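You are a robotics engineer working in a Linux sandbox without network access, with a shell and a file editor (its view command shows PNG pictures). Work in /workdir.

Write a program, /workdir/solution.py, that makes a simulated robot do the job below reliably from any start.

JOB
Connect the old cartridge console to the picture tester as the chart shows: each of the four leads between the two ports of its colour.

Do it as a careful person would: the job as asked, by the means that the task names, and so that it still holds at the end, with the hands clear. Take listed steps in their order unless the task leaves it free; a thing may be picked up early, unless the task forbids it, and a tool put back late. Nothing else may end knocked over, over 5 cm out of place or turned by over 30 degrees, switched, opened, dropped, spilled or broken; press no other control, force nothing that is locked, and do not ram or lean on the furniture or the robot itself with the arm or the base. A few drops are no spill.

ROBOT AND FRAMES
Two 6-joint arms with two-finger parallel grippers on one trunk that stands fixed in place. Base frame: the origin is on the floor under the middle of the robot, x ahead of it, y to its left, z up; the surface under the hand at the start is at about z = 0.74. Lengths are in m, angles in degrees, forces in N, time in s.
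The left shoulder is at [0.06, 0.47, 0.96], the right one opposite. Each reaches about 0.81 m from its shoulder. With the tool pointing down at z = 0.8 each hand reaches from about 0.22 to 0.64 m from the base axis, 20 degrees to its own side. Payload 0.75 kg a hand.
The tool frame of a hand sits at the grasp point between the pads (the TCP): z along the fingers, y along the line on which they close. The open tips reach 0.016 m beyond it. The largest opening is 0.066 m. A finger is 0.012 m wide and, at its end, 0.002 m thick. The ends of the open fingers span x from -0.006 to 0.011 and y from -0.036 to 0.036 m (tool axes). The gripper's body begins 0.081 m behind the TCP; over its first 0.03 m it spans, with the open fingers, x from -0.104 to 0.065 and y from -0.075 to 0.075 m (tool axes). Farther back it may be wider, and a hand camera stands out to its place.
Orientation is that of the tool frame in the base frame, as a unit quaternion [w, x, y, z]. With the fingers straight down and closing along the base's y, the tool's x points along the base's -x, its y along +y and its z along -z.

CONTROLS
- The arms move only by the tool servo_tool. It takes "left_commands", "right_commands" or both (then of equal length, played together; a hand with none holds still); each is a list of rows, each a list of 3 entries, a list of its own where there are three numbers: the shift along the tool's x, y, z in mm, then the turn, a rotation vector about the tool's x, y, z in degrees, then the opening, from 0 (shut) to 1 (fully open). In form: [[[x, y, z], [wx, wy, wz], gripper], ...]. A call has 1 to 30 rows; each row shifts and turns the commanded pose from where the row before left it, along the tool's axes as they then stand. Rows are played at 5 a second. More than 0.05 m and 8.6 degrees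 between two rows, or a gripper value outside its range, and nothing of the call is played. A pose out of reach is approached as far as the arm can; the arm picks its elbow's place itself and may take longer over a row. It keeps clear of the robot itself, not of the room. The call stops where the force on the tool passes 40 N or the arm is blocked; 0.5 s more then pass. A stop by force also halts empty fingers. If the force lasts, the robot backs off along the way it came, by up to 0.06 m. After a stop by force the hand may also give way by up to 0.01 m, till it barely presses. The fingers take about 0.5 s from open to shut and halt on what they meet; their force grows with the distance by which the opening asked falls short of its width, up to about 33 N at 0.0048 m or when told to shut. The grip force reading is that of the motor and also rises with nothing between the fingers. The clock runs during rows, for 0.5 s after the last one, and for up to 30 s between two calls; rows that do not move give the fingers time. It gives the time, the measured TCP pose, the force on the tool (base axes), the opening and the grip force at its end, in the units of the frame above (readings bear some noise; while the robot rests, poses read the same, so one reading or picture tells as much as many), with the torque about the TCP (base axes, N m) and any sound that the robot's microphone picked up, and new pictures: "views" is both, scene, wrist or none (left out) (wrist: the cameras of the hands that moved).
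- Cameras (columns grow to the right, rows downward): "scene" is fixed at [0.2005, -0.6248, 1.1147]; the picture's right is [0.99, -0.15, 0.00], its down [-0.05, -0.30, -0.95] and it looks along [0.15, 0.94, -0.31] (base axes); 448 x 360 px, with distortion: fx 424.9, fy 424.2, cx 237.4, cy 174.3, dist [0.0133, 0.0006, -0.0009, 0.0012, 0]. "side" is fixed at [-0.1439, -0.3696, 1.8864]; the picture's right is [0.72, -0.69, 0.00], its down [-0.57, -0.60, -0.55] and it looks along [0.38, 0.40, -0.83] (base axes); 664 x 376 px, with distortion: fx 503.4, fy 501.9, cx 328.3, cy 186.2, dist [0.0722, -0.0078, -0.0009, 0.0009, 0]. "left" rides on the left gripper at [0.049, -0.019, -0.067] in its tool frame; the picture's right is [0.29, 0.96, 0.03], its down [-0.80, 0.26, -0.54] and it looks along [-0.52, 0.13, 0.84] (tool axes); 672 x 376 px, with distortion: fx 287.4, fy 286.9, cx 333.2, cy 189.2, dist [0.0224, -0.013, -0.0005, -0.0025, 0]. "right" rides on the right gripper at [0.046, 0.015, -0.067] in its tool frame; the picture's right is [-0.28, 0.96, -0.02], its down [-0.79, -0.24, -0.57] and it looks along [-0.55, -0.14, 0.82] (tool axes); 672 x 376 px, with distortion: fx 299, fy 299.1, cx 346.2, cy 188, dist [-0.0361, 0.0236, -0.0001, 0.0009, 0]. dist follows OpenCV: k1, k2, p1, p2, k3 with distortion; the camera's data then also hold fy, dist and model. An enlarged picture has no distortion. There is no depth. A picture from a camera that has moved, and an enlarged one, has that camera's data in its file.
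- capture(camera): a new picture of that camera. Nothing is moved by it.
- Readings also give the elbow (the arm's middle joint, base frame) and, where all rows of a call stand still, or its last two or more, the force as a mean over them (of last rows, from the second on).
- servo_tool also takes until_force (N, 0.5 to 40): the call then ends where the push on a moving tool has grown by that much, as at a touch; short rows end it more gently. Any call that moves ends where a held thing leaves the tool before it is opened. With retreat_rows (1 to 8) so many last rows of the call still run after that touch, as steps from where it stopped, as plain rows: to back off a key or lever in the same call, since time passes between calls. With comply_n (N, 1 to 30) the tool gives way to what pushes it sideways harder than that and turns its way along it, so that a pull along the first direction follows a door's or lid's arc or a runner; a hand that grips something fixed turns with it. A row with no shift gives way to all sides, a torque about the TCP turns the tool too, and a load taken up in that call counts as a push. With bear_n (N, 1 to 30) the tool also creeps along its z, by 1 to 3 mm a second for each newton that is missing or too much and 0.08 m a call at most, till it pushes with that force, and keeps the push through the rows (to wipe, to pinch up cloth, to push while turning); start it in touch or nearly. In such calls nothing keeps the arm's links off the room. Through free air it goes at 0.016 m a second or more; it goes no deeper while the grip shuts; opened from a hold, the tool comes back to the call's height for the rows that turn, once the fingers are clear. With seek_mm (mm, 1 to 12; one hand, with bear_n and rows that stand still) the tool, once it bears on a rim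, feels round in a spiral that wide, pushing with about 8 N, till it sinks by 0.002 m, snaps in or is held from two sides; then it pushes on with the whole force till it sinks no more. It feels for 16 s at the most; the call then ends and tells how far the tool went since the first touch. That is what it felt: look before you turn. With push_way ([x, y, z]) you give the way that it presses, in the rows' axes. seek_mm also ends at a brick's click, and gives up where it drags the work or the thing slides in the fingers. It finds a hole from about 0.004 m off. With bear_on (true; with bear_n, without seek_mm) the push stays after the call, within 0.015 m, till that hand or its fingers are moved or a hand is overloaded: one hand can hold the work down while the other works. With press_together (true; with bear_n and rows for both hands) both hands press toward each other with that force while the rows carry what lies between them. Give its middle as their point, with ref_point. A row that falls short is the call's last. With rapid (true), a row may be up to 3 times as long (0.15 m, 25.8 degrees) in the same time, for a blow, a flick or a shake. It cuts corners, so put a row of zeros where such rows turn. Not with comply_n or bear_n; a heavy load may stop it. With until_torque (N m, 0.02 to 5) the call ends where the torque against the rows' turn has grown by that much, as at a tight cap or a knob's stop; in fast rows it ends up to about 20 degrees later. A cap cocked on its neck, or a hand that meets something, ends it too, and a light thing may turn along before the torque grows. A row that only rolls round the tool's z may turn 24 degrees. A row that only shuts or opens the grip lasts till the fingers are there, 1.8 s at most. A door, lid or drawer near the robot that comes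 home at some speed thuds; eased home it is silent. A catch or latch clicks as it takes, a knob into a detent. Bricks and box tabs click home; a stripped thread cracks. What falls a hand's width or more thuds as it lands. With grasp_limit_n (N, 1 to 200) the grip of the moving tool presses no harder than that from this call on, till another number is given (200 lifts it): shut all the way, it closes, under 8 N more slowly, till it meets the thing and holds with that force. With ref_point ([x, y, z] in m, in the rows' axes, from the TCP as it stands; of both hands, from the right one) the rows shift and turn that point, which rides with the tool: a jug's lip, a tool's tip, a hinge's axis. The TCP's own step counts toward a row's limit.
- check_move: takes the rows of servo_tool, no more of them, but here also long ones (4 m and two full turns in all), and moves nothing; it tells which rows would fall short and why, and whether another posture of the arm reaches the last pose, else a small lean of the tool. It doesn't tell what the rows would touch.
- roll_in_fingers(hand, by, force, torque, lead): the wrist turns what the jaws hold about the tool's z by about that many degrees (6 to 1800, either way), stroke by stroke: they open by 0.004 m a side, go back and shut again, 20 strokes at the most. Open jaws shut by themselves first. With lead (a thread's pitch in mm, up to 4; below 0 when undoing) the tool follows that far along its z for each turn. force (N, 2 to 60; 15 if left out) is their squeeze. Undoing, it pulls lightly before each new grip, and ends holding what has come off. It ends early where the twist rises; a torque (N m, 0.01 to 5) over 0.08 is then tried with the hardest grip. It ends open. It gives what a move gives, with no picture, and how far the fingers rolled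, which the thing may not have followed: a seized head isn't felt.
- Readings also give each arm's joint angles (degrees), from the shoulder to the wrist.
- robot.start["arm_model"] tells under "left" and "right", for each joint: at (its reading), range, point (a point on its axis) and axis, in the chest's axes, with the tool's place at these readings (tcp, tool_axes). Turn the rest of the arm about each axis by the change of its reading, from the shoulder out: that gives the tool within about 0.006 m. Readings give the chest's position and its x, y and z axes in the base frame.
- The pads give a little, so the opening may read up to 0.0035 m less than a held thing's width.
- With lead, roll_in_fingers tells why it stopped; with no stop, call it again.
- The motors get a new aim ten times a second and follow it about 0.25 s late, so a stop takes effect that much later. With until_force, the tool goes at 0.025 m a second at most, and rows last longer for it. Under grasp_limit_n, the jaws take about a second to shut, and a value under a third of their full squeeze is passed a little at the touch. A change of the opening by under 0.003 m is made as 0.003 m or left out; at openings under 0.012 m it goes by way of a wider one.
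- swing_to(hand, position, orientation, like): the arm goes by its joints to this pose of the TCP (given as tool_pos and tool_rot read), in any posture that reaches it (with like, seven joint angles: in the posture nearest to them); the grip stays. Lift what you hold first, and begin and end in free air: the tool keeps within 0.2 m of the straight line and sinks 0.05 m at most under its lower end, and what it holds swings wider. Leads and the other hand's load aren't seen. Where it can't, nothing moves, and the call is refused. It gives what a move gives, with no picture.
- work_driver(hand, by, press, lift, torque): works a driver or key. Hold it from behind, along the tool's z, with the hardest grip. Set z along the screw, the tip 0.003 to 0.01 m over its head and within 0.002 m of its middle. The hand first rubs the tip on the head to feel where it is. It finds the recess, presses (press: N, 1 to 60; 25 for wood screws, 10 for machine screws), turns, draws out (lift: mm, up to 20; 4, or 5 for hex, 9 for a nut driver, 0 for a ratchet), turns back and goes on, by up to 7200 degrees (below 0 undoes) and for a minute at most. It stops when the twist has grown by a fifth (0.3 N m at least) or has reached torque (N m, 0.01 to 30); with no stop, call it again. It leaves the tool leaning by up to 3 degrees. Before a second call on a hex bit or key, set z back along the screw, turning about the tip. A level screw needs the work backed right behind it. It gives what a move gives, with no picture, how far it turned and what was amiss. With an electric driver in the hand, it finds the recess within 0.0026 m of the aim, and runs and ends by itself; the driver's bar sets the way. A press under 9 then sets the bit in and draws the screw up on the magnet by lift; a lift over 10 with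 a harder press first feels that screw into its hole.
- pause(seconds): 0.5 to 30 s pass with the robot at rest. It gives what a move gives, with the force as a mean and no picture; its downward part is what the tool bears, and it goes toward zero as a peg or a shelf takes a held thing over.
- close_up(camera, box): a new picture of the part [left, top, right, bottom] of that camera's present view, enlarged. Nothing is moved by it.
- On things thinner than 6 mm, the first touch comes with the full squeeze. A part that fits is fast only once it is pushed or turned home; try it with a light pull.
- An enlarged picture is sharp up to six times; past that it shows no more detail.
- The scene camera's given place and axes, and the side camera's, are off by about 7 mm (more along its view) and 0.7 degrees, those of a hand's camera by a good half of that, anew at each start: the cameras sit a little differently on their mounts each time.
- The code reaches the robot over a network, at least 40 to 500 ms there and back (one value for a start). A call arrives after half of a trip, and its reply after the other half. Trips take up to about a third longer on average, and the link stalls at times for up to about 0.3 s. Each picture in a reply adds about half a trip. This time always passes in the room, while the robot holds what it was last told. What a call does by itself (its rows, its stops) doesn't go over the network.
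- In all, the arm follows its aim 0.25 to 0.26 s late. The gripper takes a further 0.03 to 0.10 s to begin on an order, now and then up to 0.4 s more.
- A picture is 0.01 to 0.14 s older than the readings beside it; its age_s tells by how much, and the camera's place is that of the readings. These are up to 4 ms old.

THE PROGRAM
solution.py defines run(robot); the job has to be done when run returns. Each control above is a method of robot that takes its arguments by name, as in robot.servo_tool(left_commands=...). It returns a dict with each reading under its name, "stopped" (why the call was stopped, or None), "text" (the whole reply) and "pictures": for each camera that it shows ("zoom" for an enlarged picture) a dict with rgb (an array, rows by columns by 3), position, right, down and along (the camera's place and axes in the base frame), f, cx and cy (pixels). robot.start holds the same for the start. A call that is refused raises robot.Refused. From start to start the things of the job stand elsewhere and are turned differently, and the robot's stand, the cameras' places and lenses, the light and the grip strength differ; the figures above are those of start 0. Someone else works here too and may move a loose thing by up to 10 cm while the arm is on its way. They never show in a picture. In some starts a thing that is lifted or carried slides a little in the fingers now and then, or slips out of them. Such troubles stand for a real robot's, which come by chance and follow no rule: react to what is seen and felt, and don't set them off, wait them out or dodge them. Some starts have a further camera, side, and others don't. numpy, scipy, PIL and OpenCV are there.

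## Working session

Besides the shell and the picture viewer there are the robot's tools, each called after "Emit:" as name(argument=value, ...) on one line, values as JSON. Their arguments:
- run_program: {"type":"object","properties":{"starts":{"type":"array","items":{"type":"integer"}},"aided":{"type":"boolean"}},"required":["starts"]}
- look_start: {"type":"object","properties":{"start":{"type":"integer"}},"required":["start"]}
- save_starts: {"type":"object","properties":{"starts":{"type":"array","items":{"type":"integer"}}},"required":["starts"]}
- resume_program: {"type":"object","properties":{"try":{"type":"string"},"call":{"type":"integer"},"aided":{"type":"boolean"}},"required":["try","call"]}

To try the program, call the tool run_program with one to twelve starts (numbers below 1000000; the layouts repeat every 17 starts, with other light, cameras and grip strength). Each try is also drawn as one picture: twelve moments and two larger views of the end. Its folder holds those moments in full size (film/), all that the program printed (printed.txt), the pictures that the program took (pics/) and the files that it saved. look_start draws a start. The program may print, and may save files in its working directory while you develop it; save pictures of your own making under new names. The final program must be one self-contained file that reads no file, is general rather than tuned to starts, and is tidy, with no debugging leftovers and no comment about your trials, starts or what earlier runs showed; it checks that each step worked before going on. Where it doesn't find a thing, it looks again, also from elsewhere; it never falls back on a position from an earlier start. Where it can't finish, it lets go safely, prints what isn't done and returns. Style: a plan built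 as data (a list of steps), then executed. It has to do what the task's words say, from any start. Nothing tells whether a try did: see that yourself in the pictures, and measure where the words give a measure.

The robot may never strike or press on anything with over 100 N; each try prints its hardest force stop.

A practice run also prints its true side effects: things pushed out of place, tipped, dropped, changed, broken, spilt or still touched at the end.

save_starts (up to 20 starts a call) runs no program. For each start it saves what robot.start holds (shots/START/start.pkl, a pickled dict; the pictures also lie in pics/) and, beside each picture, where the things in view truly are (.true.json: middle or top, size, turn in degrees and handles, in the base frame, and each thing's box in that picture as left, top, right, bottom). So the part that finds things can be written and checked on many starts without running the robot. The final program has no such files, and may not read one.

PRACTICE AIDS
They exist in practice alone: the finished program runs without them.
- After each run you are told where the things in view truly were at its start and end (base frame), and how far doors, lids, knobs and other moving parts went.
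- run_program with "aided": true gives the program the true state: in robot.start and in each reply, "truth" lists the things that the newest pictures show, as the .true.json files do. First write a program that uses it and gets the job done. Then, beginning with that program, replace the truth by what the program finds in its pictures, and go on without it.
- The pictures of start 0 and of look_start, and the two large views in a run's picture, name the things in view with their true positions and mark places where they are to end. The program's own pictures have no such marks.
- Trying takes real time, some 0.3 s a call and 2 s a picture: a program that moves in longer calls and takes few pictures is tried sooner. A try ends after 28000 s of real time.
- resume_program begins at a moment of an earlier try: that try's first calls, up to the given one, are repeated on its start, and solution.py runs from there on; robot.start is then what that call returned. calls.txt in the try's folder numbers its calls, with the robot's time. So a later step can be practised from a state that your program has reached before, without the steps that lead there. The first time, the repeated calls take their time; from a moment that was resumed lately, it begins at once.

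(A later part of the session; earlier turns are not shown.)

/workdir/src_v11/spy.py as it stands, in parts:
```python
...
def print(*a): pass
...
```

Emit:
run_program(starts=[900006,900004,900007,900000,900009,900014,900016,900002,900005,900010,900012,900013], aided=false)

```text
start 900006: the program ran to its end; ended at 990 s after 823 calls; force stops 0; side effects: none; picture: runs/068_start900006/film.png
truly, at the start (base frame, m): red lead middle [0.222, -0.048, 0.733]; red plug middle [0.254, 0.234, 0.736], turned -6.0 degrees; red plug middle [0.19, -0.33, 0.736], turned -7.0 degrees; black lead middle [0.275, -0.036, 0.733]; black plug middle [0.302, 0.247, 0.736], turned -5.0 degrees; black plug middle [0.248, -0.319, 0.736], turned -6.0 degrees; yellow lead middle [0.307, -0.032, 0.733]; yellow plug middle [0.334, 0.25, 0.736], turned -5.0 degrees; yellow plug middle [0.282, -0.315, 0.736], turned -5.0 degrees; white lead middle [0.368, -0.094, 0.733]; white plug middle [0.386, 0.189, 0.736], turned -4.0 degrees; white plug middle [0.351, -0.377, 0.736], turned -4.0 degrees; picture tester middle [0.434, -0.165, 0.773], turned -95.0 degrees; old cartridge console middle [0.467, 0.111, 0.777], turned -95.0 degrees; wiring chart middle [0.643, -0.063, 0.867], turned -95.0 degrees
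truly, at the end (base frame, m): red lead middle [0.287, -0.063, 0.744]; red plug middle [0.391, 0.054, 0.765], turned 83.0 degrees; red plug middle [0.398, -0.127, 0.766], turned 80.0 degrees; black lead middle [0.299, -0.02, 0.744]; black plug middle [0.408, 0.191, 0.766], turned -91.0 degrees; black plug middle [0.385, -0.229, 0.766], turned 82.0 degrees; yellow lead middle [0.298, -0.021, 0.74]; yellow plug middle [0.4, 0.133, 0.766], turned -93.0 degrees; yellow plug middle [0.392, -0.172, 0.767], turned -94.0 degrees; white lead middle [0.333, -0.076, 0.747]; white plug middle [0.395, 0.094, 0.766], turned -94.0 degrees; white plug middle [0.402, -0.088, 0.768], turned 63.0 degrees; light switch rocker middle [0.696, -0.51, 1.183], turned to 7.0 degrees (shut -7.0, open 7.0); picture tester middle [0.462, -0.167, 0.773], turned -98.0 degrees
truly, parts that move: light switch rocker turns from -7 (shut) to 7 (open) degrees: 7 at the start, 7 to 7 on the way, 7 at the end

start 900004: the program ran to its end; ended at 1018 s after 749 calls; force stops 0; side effects: none; picture: runs/068_start900004/film.png
truly, at the start (base frame, m): red lead middle [0.271, 0.061, 0.74]; red plug middle [0.259, 0.344, 0.743], turned 2.0 degrees; red plug middle [0.283, -0.221, 0.743], turned 2.0 degrees; black lead middle [0.37, -0.059, 0.74]; black plug middle [0.317, 0.218, 0.743], turned 11.0 degrees; black plug middle [0.422, -0.336, 0.743], turned 7.0 degrees; yellow lead middle [0.411, 0.067, 0.743]; yellow plug middle [0.444, 0.345, 0.743], turned 173.0 degrees; yellow plug middle [0.363, -0.209, 0.743], turned -9.0 degrees; white lead middle [0.401, 0.005, 0.74]; white plug middle [0.368, 0.285, 0.743], turned 8.0 degrees; white plug middle [0.444,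 -0.274, 0.743], turned 8.0 degrees; old cartridge console middle [0.51, 0.162, 0.783], turned -87.0 degrees; picture tester middle [0.498, -0.113, 0.778], turned -87.0 degrees; wiring chart middle [0.706, 0.009, 0.868], turned -87.0 degrees
truly, at the end (base frame, m): red lead middle [0.31, 0.031, 0.752]; red plug middle [0.444, 0.098, 0.772], turned -89.0 degrees; red plug middle [0.42, -0.092, 0.771], turned 93.0 degrees; black lead middle [0.37, -0.006, 0.75]; black plug middle [0.44, 0.23, 0.772], turned -83.0 degrees; black plug middle [0.422, -0.191, 0.773], turned -83.0 degrees; yellow lead middle [0.367, 0.053, 0.75]; yellow plug middle [0.441, 0.174, 0.772], turned 90.0 degrees; yellow plug middle [0.421, -0.136, 0.771], turned 93.0 degrees; white lead middle [0.356, -0.006, 0.751]; white plug middle [0.443, 0.136, 0.771], turned 96.0 degrees; white plug middle [0.419, -0.054, 0.772], turned 95.0 degrees; old cartridge console middle [0.507, 0.165, 0.783], turned -88.0 degrees
connect tester black: stopped in row 1 (right hand): the held thing left the tool; the commanded pose is now the measured one

start 900007: the program ran to its end; ended at 819 s after 674 calls; force stops 0; side effects: none; picture: runs/068_start900007/film.png
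truly, at the start (base frame, m): red lead middle [0.34, 0.16, 0.736]; red plug middle [0.399, 0.436, 0.739], turned -14.0 degrees; red plug middle [0.28, -0.115, 0.739], turned -6.0 degrees; black lead middle [0.339, 0.089, 0.739]; black plug middle [0.344, 0.37, 0.739], turned -4.0 degrees; black plug middle [0.297, -0.187, 0.739], turned 166.0 degrees; yellow lead middle [0.364, 0.086, 0.736]; yellow plug middle [0.393, 0.368, 0.739], turned -7.0 degrees; yellow plug middle [0.337, -0.197, 0.739], turned -5.0 degrees; white lead middle [0.401, 0.065, 0.736]; white plug middle [0.428, 0.348, 0.739], turned -5.0 degrees; white plug middle [0.374, -0.217, 0.739], turned -5.0 degrees; old cartridge console middle [0.519, 0.241, 0.78], turned -89.0 degrees; picture tester middle [0.485, -0.048, 0.776], turned -97.0 degrees; wiring chart middle [0.694, 0.074, 0.861], turned -92.0 degrees
truly, at the end (base frame, m): red lead middle [0.332, 0.114, 0.746]; red plug middle [0.454, 0.173, 0.77], turned -93.0 degrees; red plug middle [0.419, -0.015, 0.769], turned 88.0 degrees; black lead middle [0.342, 0.097, 0.747]; black plug middle [0.451, 0.31, 0.769], turned -88.0 degrees; black plug middle [0.413, -0.117, 0.77], turned -93.0 degrees; yellow lead middle [0.353, 0.081, 0.746]; yellow plug middle [0.452, 0.252, 0.769], turned -90.0 degrees; yellow plug middle [0.416, -0.061, 0.769], turned -93.0 degrees; white lead middle [0.354, 0.058, 0.75]; white plug middle [0.453, 0.212, 0.769], turned -76.0 degrees; white plug middle [0.422, 0.024, 0.769], turned -58.0 degrees; old cartridge console middle [0.52, 0.241, 0.78], turned -89.0 degrees
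truly, parts that move: light switch rocker turns from -7 (shut) to 7 (open) degrees: 7 at the start, 7 to 7 on the way, 7 at the end

start 900000: the program ran to its end; ended at 1196 s after 853 calls; force stops 0; side effects: none; picture: runs/068_start900000/film.png
truly, at the start (base frame, m): red lead middle [0.238, -0.036, 0.745]; red plug middle [0.256, 0.247, 0.748], turned -4.0 degrees; red plug middle [0.221, -0.318, 0.748], turned -4.0 degrees; black lead middle [0.288, -0.028, 0.745]; black plug middle [0.299, 0.255, 0.748], turned -2.0 degrees; black plug middle [0.278, -0.312, 0.748], turned -2.0 degrees; yellow lead middle [0.333, -0.107, 0.745]; yellow plug middle [0.312, 0.175, 0.748], turned 5.0 degrees; yellow plug middle [0.358, -0.389, 0.748], turned 4.0 degrees; white lead middle [0.371, -0.007, 0.745]; white plug middle [0.387, 0.272, 0.748], turned -6.0 degrees; white plug middle [0.33, -0.28, 0.748], turned -25.0 degrees; picture tester middle [0.445, -0.195, 0.783], turned -83.0 degrees; old cartridge console middle [0.458, 0.051, 0.787], turned -92.0 degrees; wiring chart middle [0.642, -0.02, 0.884], turned -93.0 degrees
truly, at the end (base frame, m): red lead middle [0.285, -0.11, 0.755]; red plug middle [0.394, -0.014, 0.776], turned 87.0 degrees; red plug middle [0.38, -0.179, 0.777], turned 95.0 degrees; black lead middle [0.298, -0.083, 0.753]; black plug middle [0.395, 0.118, 0.776], turned -85.0 degrees; black plug middle [0.398, -0.277, 0.777], turned 100.0 degrees; yellow lead middle [0.323, -0.132, 0.759]; yellow plug middle [0.395, 0.062, 0.776], turned -86.0 degrees; yellow plug middle [0.388, -0.223, 0.777], turned 99.0 degrees; white lead middle [0.313, -0.101, 0.761]; white plug middle [0.396, 0.024, 0.777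], turned -90.0 degrees; white plug middle [0.374, -0.142, 0.776], turned -80.0 degrees; picture tester middle [0.45, -0.198, 0.783], turned -80.0 degrees

start 900009: the program ran to its end; ended at 852 s after 717 calls; force stops 0; side effects: none; picture: runs/068_start900009/film.png
truly, at the start (base frame, m): red lead middle [0.266, 0.069, 0.748]; red plug middle [0.246, 0.351, 0.751], turned 4.0 degrees; red plug middle [0.285, -0.214, 0.751], turned 4.0 degrees; black lead middle [0.299, 0.102, 0.748]; black plug middle [0.283, 0.385, 0.751], turned 3.0 degrees; black plug middle [0.315, -0.182, 0.751], turned 3.0 degrees; yellow lead middle [0.382, -0.013, 0.748]; yellow plug middle [0.343, 0.267, 0.751], turned 8.0 degrees; yellow plug middle [0.423, -0.293, 0.751], turned 8.0 degrees; white lead middle [0.428, 0.07, 0.748]; white plug middle [0.415, 0.353, 0.751], turned 0.0 degrees; white plug middle [0.442, -0.212, 0.751], turned 3.0 degrees; old cartridge console middle [0.485, 0.204, 0.79], turned -81.0 degrees; picture tester middle [0.506, -0.038, 0.786], turned -86.0 degrees; wiring chart middle [0.691, 0.083, 0.889], turned -87.0 degrees
truly, at the end (base frame, m): red lead middle [0.326, 0.056, 0.759]; red plug middle [0.422, 0.141, 0.781], turned -102.0 degrees; red plug middle [0.436, -0.014, 0.78], turned 97.0 degrees; black lead middle [0.323, 0.079, 0.757]; black plug middle [0.412, 0.274, 0.779], turned -81.0 degrees; black plug middle [0.444, -0.113, 0.78], turned 96.0 degrees; yellow lead middle [0.368, 0.014, 0.76]; yellow plug middle [0.415, 0.217, 0.78], turned -83.0 degrees; yellow plug middle [0.44, -0.058, 0.781], turned 85.0 degrees; white lead middle [0.359, 0.066, 0.758]; white plug middle [0.42, 0.179,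 0.779], turned -81.0 degrees; white plug middle [0.433, 0.024, 0.78], turned -83.0 degrees; old cartridge console middle [0.483, 0.211, 0.79], turned -85.0 degrees

start 900014: the program ran to its end; ended at 948 s after 804 calls; force stops 0; side effects: none; picture: runs/068_start900014/film.png
truly, at the start (base frame, m): red lead middle [0.257, 0.157, 0.742]; red plug middle [0.259, 0.441, 0.745], turned 0.0 degrees; red plug middle [0.255, -0.126, 0.745], turned 0.0 degrees; black lead middle [0.322, 0.216, 0.742]; black plug middle [0.345, 0.488, 0.745], turned 18.0 degrees; black plug middle [0.297, -0.063, 0.745], turned -6.0 degrees; yellow lead middle [0.331, 0.152, 0.743]; yellow plug middle [0.328, 0.435, 0.745], turned 0.0 degrees; yellow plug middle [0.334, -0.131, 0.745], turned 1.0 degrees; white lead middle [0.381, 0.189, 0.742]; white plug middle [0.391, 0.472, 0.745], turned -2.0 degrees; white plug middle [0.371, -0.095, 0.745], turned -2.0 degrees; picture tester middle [0.465, -0.009, 0.782], turned -83.0 degrees; old cartridge console middle [0.465, 0.316, 0.786], turned -82.0 degrees; wiring chart middle [0.663, 0.103, 0.881], turned -91.0 degrees
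truly, at the end (base frame, m): red lead middle [0.283, 0.141, 0.757]; red plug middle [0.406, 0.248, 0.776], turned -94.0 degrees; red plug middle [0.394, 0.008, 0.777], turned 92.0 degrees; black lead middle [0.348, 0.146, 0.753]; black plug middle [0.394, 0.383, 0.775], turned -83.0 degrees; black plug middle [0.411, -0.091, 0.775], turned 98.0 degrees; yellow lead middle [0.327, 0.143, 0.75]; yellow plug middle [0.399, 0.325, 0.775], turned -85.0 degrees; yellow plug middle [0.402, -0.036, 0.776], turned -78.0 degrees; white lead middle [0.297, 0.134, 0.756]; white plug middle [0.402, 0.286, 0.775], turned -82.0 degrees; white plug middle [0.388, 0.047, 0.775], turned -80.0 degrees; old cartridge console middle [0.467, 0.319, 0.786], turned -85.0 degrees

start 900016: the program ran to its end; ended at 982 s after 670 calls; force stops 0; side effects: none; picture: runs/068_start900016/film.png
truly, at the start (base frame, m): red lead middle [0.332, -0.021, 0.741]; red plug middle [0.387, 0.256, 0.744], turned -11.0 degrees; red plug middle [0.277, -0.299, 0.744], turned -11.0 degrees; black lead middle [0.357, -0.147, 0.742]; black plug middle [0.358, 0.135, 0.745], turned -7.0 degrees; black plug middle [0.352, -0.428, 0.744], turned -1.0 degrees; yellow lead middle [0.354, -0.148, 0.741]; yellow plug middle [0.41, 0.13, 0.744], turned -11.0 degrees; yellow plug middle [0.3, -0.425, 0.744], turned -11.0 degrees; white lead middle [0.388, -0.083, 0.743]; white plug middle [0.438, 0.196, 0.744], turned -12.0 degrees; white plug middle [0.324, -0.357, 0.744], turned 170.0 degrees; picture tester middle [0.498, -0.245, 0.78], turned -111.0 degrees; old cartridge console middle [0.523, 0.002, 0.784], turned -108.0 degrees; wiring chart middle [0.713, -0.116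, 0.868], turned -95.0 degrees
truly, at the end (base frame, m): red lead middle [0.348, -0.053, 0.751]; red plug middle [0.442, -0.043, 0.774], turned -111.0 degrees; red plug middle [0.449, -0.192, 0.774], turned -106.0 degrees; black lead middle [0.357, -0.111, 0.751]; black plug middle [0.48, 0.085, 0.773], turned -101.0 degrees; black plug middle [0.412, -0.285, 0.773], turned 70.0 degrees; yellow lead middle [0.358, -0.138, 0.75]; yellow plug middle [0.464, 0.031, 0.773], turned -103.0 degrees; yellow plug middle [0.433, -0.233, 0.774], turned 62.0 degrees; white lead middle [0.396, -0.065, 0.759]; white plug middle [0.453, -0.006, 0.774], turned -107.0 degrees; white plug middle [0.463, -0.157, 0.774], turned -110.0 degrees; picture tester middle [0.499, -0.245, 0.78], turned -112.0 degrees

start 900002: the program ran to its end; ended at 821 s after 686 calls; force stops 0; side effects: none; picture: runs/068_start900002/film.png
truly, at the start (base frame, m): red lead middle [0.254, -0.014, 0.739]; red plug middle [0.246, 0.269, 0.743], turned 2.0 degrees; red plug middle [0.262, -0.298, 0.743], turned 2.0 degrees; black lead middle [0.316, -0.087, 0.739]; black plug middle [0.289, 0.196, 0.743], turned 5.0 degrees; black plug middle [0.343, -0.37, 0.743], turned 5.0 degrees; yellow lead middle [0.332, 0.034, 0.739]; yellow plug middle [0.318, 0.317, 0.743], turned 3.0 degrees; yellow plug middle [0.348, -0.25, 0.743], turned 3.0 degrees; white lead middle [0.398, 0.033, 0.739]; white plug middle [0.393, 0.316, 0.743], turned 1.0 degrees; white plug middle [0.402, -0.251, 0.743], turned 1.0 degrees; old cartridge console middle [0.477, 0.118, 0.783], turned -96.0 degrees; picture tester middle [0.495, -0.138, 0.779], turned -90.0 degrees; wiring chart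 middle [0.667, -0.025, 0.861], turned -89.0 degrees
truly, at the end (base frame, m): red lead middle [0.309, -0.036, 0.753]; red plug middle [0.402, 0.062, 0.773], turned -99.0 degrees; red plug middle [0.426, -0.11, 0.772], turned 92.0 degrees; black lead middle [0.337, -0.023, 0.75]; black plug middle [0.419, 0.198, 0.772], turned -95.0 degrees; black plug middle [0.428, -0.212, 0.773], turned 86.0 degrees; yellow lead middle [0.338, 0.03, 0.75]; yellow plug middle [0.412, 0.14, 0.773], turned -100.0 degrees; yellow plug middle [0.427, -0.156, 0.773], turned -83.0 degrees; white lead middle [0.34, 0.023, 0.753]; white plug middle [0.407, 0.102, 0.772], turned -96.0 degrees; white plug middle [0.424, -0.072, 0.773], turned -86.0 degrees

start 900005: the program ran to its end; ended at 909 s after 727 calls; force stops 0; side effects: none; picture: runs/068_start900005/film.png
truly, at the start (base frame, m): red lead middle [0.294, 0.077, 0.737]; red plug middle [0.31, 0.359, 0.74], turned -3.0 degrees; red plug middle [0.277, -0.206, 0.74], turned -3.0 degrees; black lead middle [0.321, 0.141, 0.737]; black plug middle [0.321, 0.425, 0.74], turned 0.0 degrees; black plug middle [0.321, -0.142, 0.74], turned 0.0 degrees; yellow lead middle [0.396, 0.175, 0.737]; yellow plug middle [0.431, 0.456, 0.74], turned -7.0 degrees; yellow plug middle [0.36, -0.105, 0.74], turned -7.0 degrees; white lead middle [0.404, 0.079, 0.738]; white plug middle [0.398, 0.361, 0.74], turned 1.0 degrees; white plug middle [0.408, -0.204, 0.74], turned 1.0 degrees; picture tester middle [0.514, -0.037, 0.774], turned -99.0 degrees; old cartridge console middle [0.518, 0.225, 0.778], turned -101.0 degrees
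truly, at the end (base frame, m): red lead middle [0.325, 0.084, 0.746]; red plug middle [0.439, 0.181, 0.768], turned -90.0 degrees; red plug middle [0.458, -0.002, 0.769], turned -84.0 degrees; black lead middle [0.362, 0.127, 0.744]; black plug middle [0.47, 0.308, 0.768], turned 56.0 degrees; black plug middle [0.446, -0.098, 0.768], turned 83.0 degrees; yellow lead middle [0.388, 0.046, 0.745]; yellow plug middle [0.456, 0.252, 0.768], turned -98.0 degrees; yellow plug middle [0.454, -0.044, 0.769], turned -97.0 degrees; white lead middle [0.389, 0.069, 0.749]; white plug middle [0.447, 0.217, 0.768], turned -97.0 degrees; white plug middle [0.463, 0.035, 0.768], turned -92.0 degrees; old cartridge console middle [0.517, 0.228, 0.778], turned -103.0 degrees
connect tester yellow: the plug does not stay where it can be gripped

start 900010: the program ran to its end; ended at 1161 s after 723 calls; force stops 0; side effects: none; picture: runs/068_start900010/film.png
truly, at the start (base frame, m): red lead middle [0.247, -0.042, 0.749]; red plug middle [0.26, 0.241, 0.752], turned -3.0 degrees; red plug middle [0.233, -0.325, 0.752], turned -3.0 degrees; black lead middle [0.306, 0.063, 0.751]; black plug middle [0.326, 0.342, 0.752], turned -5.0 degrees; black plug middle [0.266, -0.214, 0.752], turned -5.0 degrees; yellow lead middle [0.303, -0.045, 0.749]; yellow plug middle [0.395, 0.21, 0.753], turned -47.0 degrees; yellow plug middle [0.278, -0.325, 0.752], turned -4.0 degrees; white lead middle [0.36, 0.03, 0.749]; white plug middle [0.385, 0.312, 0.752], turned -5.0 degrees; white plug middle [0.336, -0.253, 0.752], turned -5.0 degrees; picture tester middle [0.442, -0.15, 0.789], turned -99.0 degrees; old cartridge console middle [0.468, 0.116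, 0.793], turned -113.0 degrees; wiring chart middle [0.661, -0.004, 0.881], turned -94.0 degrees
truly, at the end (base frame, m): red lead middle [0.274, -0.035, 0.759]; red plug middle [0.404, 0.067, 0.782], turned -101.0 degrees; red plug middle [0.38, -0.115, 0.783], turned 83.0 degrees; black lead middle [0.322, 0.021, 0.759]; black plug middle [0.452, 0.196, 0.782], turned -100.0 degrees; black plug middle [0.37, -0.216, 0.782], turned 87.0 degrees; yellow lead middle [0.315, -0.04, 0.76]; yellow plug middle [0.432, 0.141, 0.782], turned -107.0 degrees; yellow plug middle [0.375, -0.159, 0.783], turned 74.0 degrees; white lead middle [0.331, -0.037, 0.762]; white plug middle [0.419, 0.104, 0.782], turned 69.0 degrees; white plug middle [0.384, -0.076, 0.783], turned 75.0 degrees; picture tester middle [0.444, -0.153, 0.789], turned -96.0 degrees
truly, parts that move: light switch rocker turns from -7 (shut) to 7 (open) degrees: 7 at the start, 7 to 7 on the way, 7 at the end

start 900012: the program ran to its end; ended at 900 s after 685 calls; force stops 0; side effects: none; picture: runs/068_start900012/film.png
truly, at the start (base frame, m): red lead middle [0.273, 0.042, 0.736]; red plug middle [0.273, 0.325, 0.739], turned 0.0 degrees; red plug middle [0.272, -0.241, 0.739], turned 0.0 degrees; black lead middle [0.316, 0.024, 0.736]; black plug middle [0.308, 0.308, 0.739], turned 2.0 degrees; black plug middle [0.325, -0.26, 0.739], turned 2.0 degrees; yellow lead middle [0.355, 0.037, 0.736]; yellow plug middle [0.349, 0.32, 0.739], turned 1.0 degrees; yellow plug middle [0.361, -0.246, 0.739], turned 1.0 degrees; white lead middle [0.422, 0.042, 0.736]; white plug middle [0.391, 0.323, 0.739], turned 6.0 degrees; white plug middle [0.453,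 -0.24, 0.739], turned 6.0 degrees; picture tester middle [0.497, -0.067, 0.775], turned -86.0 degrees; old cartridge console middle [0.486, 0.211, 0.779], turned -100.0 degrees; wiring chart middle [0.699, 0.057, 0.861], turned -87.0 degrees
truly, at the end (base frame, m): red lead middle [0.297, 0.046, 0.749]; red plug middle [0.407, 0.16, 0.769], turned -107.0 degrees; red plug middle [0.427, -0.044, 0.77], turned 83.0 degrees; black lead middle [0.345, 0.077, 0.758]; black plug middle [0.433, 0.292, 0.768], turned -96.0 degrees; black plug middle [0.435, -0.143, 0.769], turned 92.0 degrees; yellow lead middle [0.346, 0.036, 0.746]; yellow plug middle [0.421, 0.236, 0.769], turned -102.0 degrees; yellow plug middle [0.431, -0.088, 0.769], turned 94.0 degrees; white lead middle [0.332, 0.054, 0.746]; white plug middle [0.414, 0.198, 0.768], turned 81.0 degrees; white plug middle [0.423, -0.005, 0.768], turned 99.0 degrees; old cartridge console middle [0.485, 0.212, 0.779], turned -101.0 degrees
truly, parts that move: light switch rocker turns from -7 (shut) to 7 (open) degrees: 7 at the start, 7 to 7 on the way, 7 at the end

start 900013: the program ran to its end; ended at 1037 s after 712 calls; force stops 0; side effects: none; picture: runs/068_start900013/film.png
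truly, at the start (base frame, m): red lead middle [0.261, 0.017, 0.737]; red plug middle [0.237, 0.299, 0.74], turned 5.0 degrees; red plug middle [0.285, -0.265, 0.74], turned 5.0 degrees; black lead middle [0.305, -0.025, 0.737]; black plug middle [0.286, 0.258, 0.74], turned 4.0 degrees; black plug middle [0.324, -0.308, 0.74], turned 4.0 degrees; yellow lead middle [0.34, 0.015, 0.737]; yellow plug middle [0.317, 0.297, 0.74], turned 5.0 degrees; yellow plug middle [0.363, -0.267, 0.74], turned 5.0 degrees; white lead middle [0.393, 0.036, 0.737]; white plug middle [0.383, 0.319, 0.74], turned 2.0 degrees; white plug middle [0.403, -0.248, 0.74], turned 2.0 degrees; old cartridge console middle [0.469, 0.17, 0.78], turned -83.0 degrees; picture tester middle [0.489, -0.143, 0.776], turned -90.0 degrees; wiring chart middle [0.671, 0.037, 0.872], turned -83.0 degrees
truly, at the end (base frame, m): red lead middle [0.298, 0.011, 0.755]; red plug middle [0.408, 0.106, 0.77], turned -88.0 degrees; red plug middle [0.424, -0.111, 0.77], turned -90.0 degrees; black lead middle [0.333, 0.006, 0.746]; black plug middle [0.401, 0.241, 0.769], turned -83.0 degrees; black plug middle [0.422, -0.211, 0.771], turned 85.0 degrees; yellow lead middle [0.342, 0.033, 0.747]; yellow plug middle [0.404, 0.184, 0.77], turned -89.0 degrees; yellow plug middle [0.423, -0.155, 0.77], turned -91.0 degrees; white lead middle [0.332, 0.044, 0.753]; white plug middle [0.406, 0.145, 0.769], turned 87.0 degrees; white plug middle [0.423, -0.072, 0.77], turned -90.0 degrees; old cartridge console middle [0.472, 0.176, 0.78], turned -87.0 degrees; picture tester middle [0.49, -0.142, 0.776], turned -91.0 degrees
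```

```bash
cd /workdir && cat t41.py && for d in runs/068_*; do echo "== $d: $(cat $d/printed.txt | tr '\n' '|')"; done; ls runs/068_start900006 | head; python t41.py 068 900006,900004,900007,900000,900009,900014
```

```text
import sys,glob,re,os
from PIL import Image, ImageDraw
run=sys.argv[1]; starts=sys.argv[2].split(',')
W=450;H=220
im=Image.new('RGB',(W*4,H*((len(starts)+1)//2)))
for r,s in enumerate(starts):
    fs=sorted(glob.glob(f'runs/{run}_start{s}/pics/*.png'),key=lambda f:int(os.path.basename(f).split('_')[0]))
    for c,f in enumerate((fs[-1],fs[-4])):
        a=Image.open(f).convert('RGB'); w,h=a.size
        a=a.crop((int(w*.2),0,int(w*.8),int(h*.56))).resize((W,H),Image.LANCZOS)
        x,y=((r%2)*2+c)*W,(r//2)*H
        im.paste(a,(x,y))
        ImageDraw.Draw(im).text((x+3,y+3),s,fill=(0,255,0))
im.save('v/a.png')
== runs/068_start900000: 
== runs/068_start900002: 
== runs/068_start900004: connect tester black: stopped in row 1 (right hand): the held thing left the tool; the commanded pose is now the measured one|
== runs/068_start900005: connect tester yellow: the plug does not stay where it can be gripped|
== runs/068_start900006: 
== runs/068_start900007: 
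== runs/068_start900009: 
== runs/068_start900010: 
== runs/068_start900012: 
== runs/068_start900013: 
== runs/068_start900014: 
== runs/068_start900016: 
calls.txt
film
film.png
pics
printed.txt
solution.py
```

View /workdir/v/a.png

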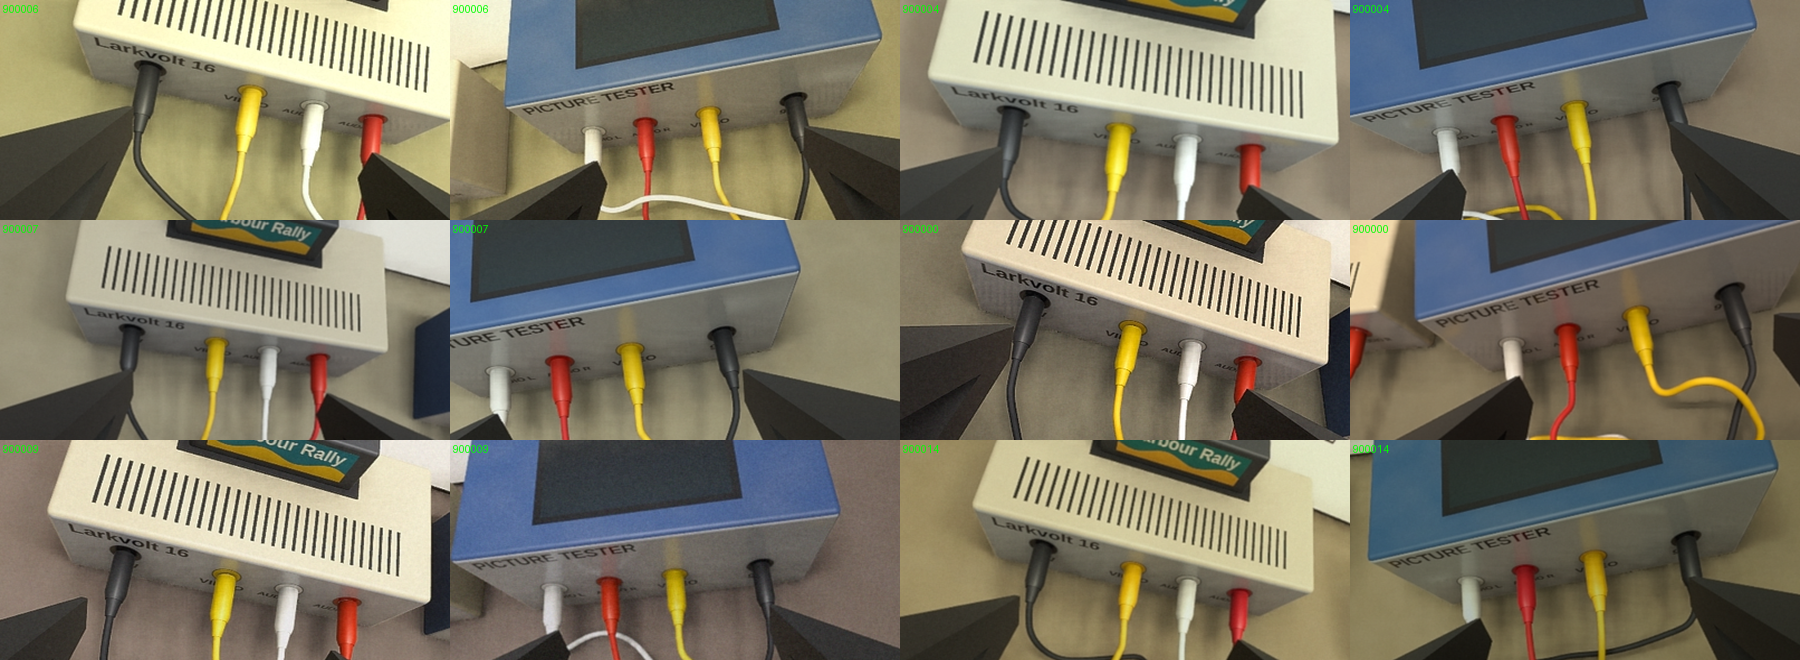

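```bash
cd /workdir && python t41.py 068 900016,900002,900005,900010,900012,900013; head -5 runs/068_start900006/calls.txt; grep -c . runs/068_start900006/calls.txt; grep -i -c "snap" runs/068_*/calls.txt
```

```text
1 1.5 s swing_to
2 2.9 s swing_to
3 4.3 s swing_to
4 5.6 s swing_to
5 6.9 s swing_to
823
runs/068_start900000/calls.txt:0
runs/068_start900002/calls.txt:0
runs/068_start900004/calls.txt:0
runs/068_start900005/calls.txt:0
runs/068_start900006/calls.txt:0
runs/068_start900007/calls.txt:0
runs/068_start900009/calls.txt:0
runs/068_start900010/calls.txt:0
runs/068_start900012/calls.txt:0
runs/068_start900013/calls.txt:0
runs/068_start900014/calls.txt:0
runs/068_start900016/calls.txt:0
```

View /workdir/v/a.png

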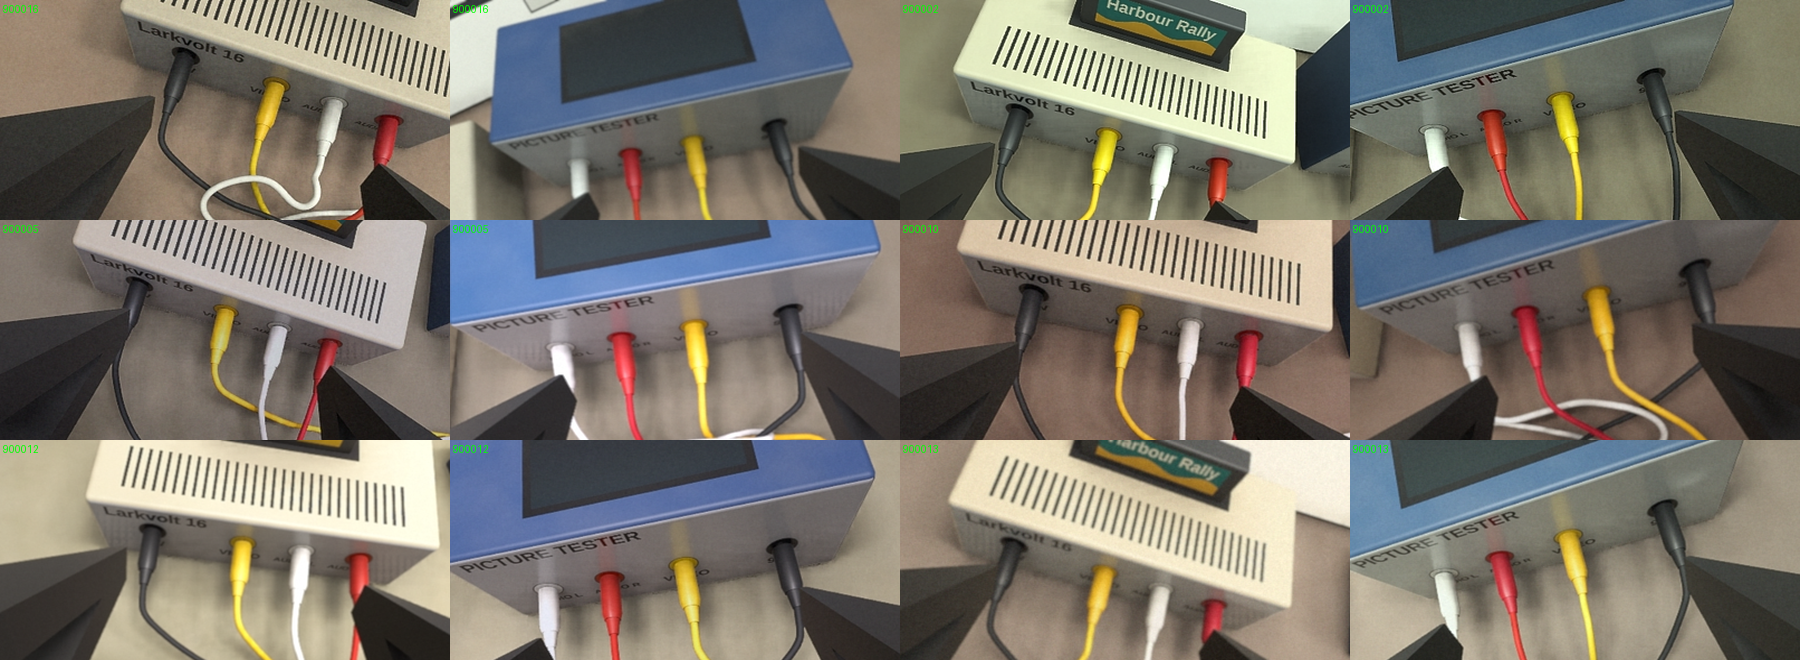

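```bash
cd /workdir && cat > t60.py <<'E'
import numpy as np
# start: console (x,y,turn), plugs red,black,yellow,white ; tester likewise
D={
900006:((.467,.111,-95),[(.391,.054),(.408,.191),(.4,.133),(.395,.094)],(.462,-.167,-98),[(.398,-.127),(.385,-.229),(.392,-.172),(.402,-.088)]),
900004:((.507,.165,-88),[(.444,.098),(.44,.23),(.441,.174),(.443,.136)],(.498,-.113,-87),[(.42,-.092),(.422,-.191),(.421,-.136),(.419,-.054)]),
900007:((.52,.241,-89),[(.454,.173),(.451,.31),(.452,.252),(.453,.212)],(.485,-.048,-97),[(.419,-.015),(.413,-.117),(.416,-.061),(.422,.024)]),
900000:((.458,.051,-92),[(.394,-.014),(.395,.118),(.395,.062),(.396,.024)],(.45,-.198,-80),[(.38,-.179),(.398,-.277),(.388,-.223),(.374,-.142)]),
900009:((.483,.211,-85),[(.422,.141),(.412,.274),(.415,.217),(.42,.179)],(.506,-.038,-86),[(.436,-.014),(.444,-.113),(.44,-.058),(.433,.024)]),
900014:((.467,.319,-85),[(.406,.248),(.394,.383),(.399,.325),(.402,.286)],(.465,-.009,-83),[(.394,.008),(.411,-.091),(.402,-.036),(.388,.047)]),
900016:((.523,.002,-108),[(.442,-.043),(.48,.085),(.464,.031),(.453,-.006)],(.499,-.245,-112),[(.449,-.192),(.412,-.285),(.433,-.233),(.463,-.157)]),
900002:((.477,.118,-96),[(.402,.062),(.419,.198),(.412,.14),(.407,.102)],(.495,-.138,-90),[(.426,-.11),(.428,-.212),(.427,-.156),(.424,-.072)]),
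900005:((.517,.228,-103),[(.439,.181),(.47,.308),(.456,.252),(.447,.217)],(.514,-.037,-99),[(.458,-.002),(.446,-.098),(.454,-.044),(.463,.035)]),
900010:((.468,.116,-113),[(.404,.067),(.452,.196),(.432,.141),(.419,.104)],(.444,-.153,-96),[(.38,-.115),(.37,-.216),(.375,-.159),(.384,-.076)]),
900012:((.485,.212,-101),[(.407,.16),(.433,.292),(.421,.236),(.414,.198)],(.497,-.067,-86),[(.427,-.044),(.435,-.143),(.431,-.088),(.423,-.005)]),
900013:((.472,.176,-87),[(.408,.106),(.401,.241),(.404,.184),(.406,.145)],(.49,-.142,-91),[(.424,-.111),(.422,-.211),(.423,-.155),(.423,-.072)]),
}
for s,d in D.items():
    out=[]
    for dev,pl in (d[:2],d[2:]):
        a=np.radians(dev[2]+90); ax=np.array([np.cos(a),np.sin(a)]); P=np.array(pl)
        dist=(np.array(dev[:2])-P)@ax*1e3
        c=P-P.mean(0); n=np.linalg.svd(c)[2][1]
        out.append(f"dist {np.round(dist).astype(int)} off-line {np.abs(c@n).max()*1e3:.1f}")
    print(s,' | '.join(out))
E
python t60.py; grep -n -i "left the tool\|stopped" runs/068_start900004/calls.txt | head
```

```text
900006 dist [71 66 69 70] off-line 0.5 | dist [69 68 69 70] off-line 0.5
900004 dist [65 65 66 65] off-line 0.5 | dist [77 80 78 76] off-line 0.1
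900007 dist [67 68 68 67] off-line 0.2 | dist [70 63 67 71] off-line 0.3
900000 dist [62 65 63 61] off-line 1.1 | dist [66 65 65 65] off-line 0.3
900009 dist [67 65 67 66] off-line 1.1 | dist [68 67 67 68] off-line 0.3
900014 dist [67 67 67 68] off-line 0.4 | dist [68 64 66 70] off-line 0.4
900016 dist [63 67 65 64] off-line 0.0 | dist [66 66 66 66] off-line 0.2
900002 dist [69 66 67 68] off-line 0.2 | dist [69 67 68 71] off-line 0.5
900005 dist [65 64 65 66] off-line 0.5 | dist [61 58 58 62] off-line 0.8
900010 dist [40 46 43 40] off-line 0.7 | dist [68 67 68 68] off-line 0.5
900012 dist [67 66 67 67] off-line 0.6 | dist [68 67 67 69] off-line 0.4
900013 dist [68 68 67 68] off-line 0.0 | dist [67 67 67 68] off-line 0.8
```

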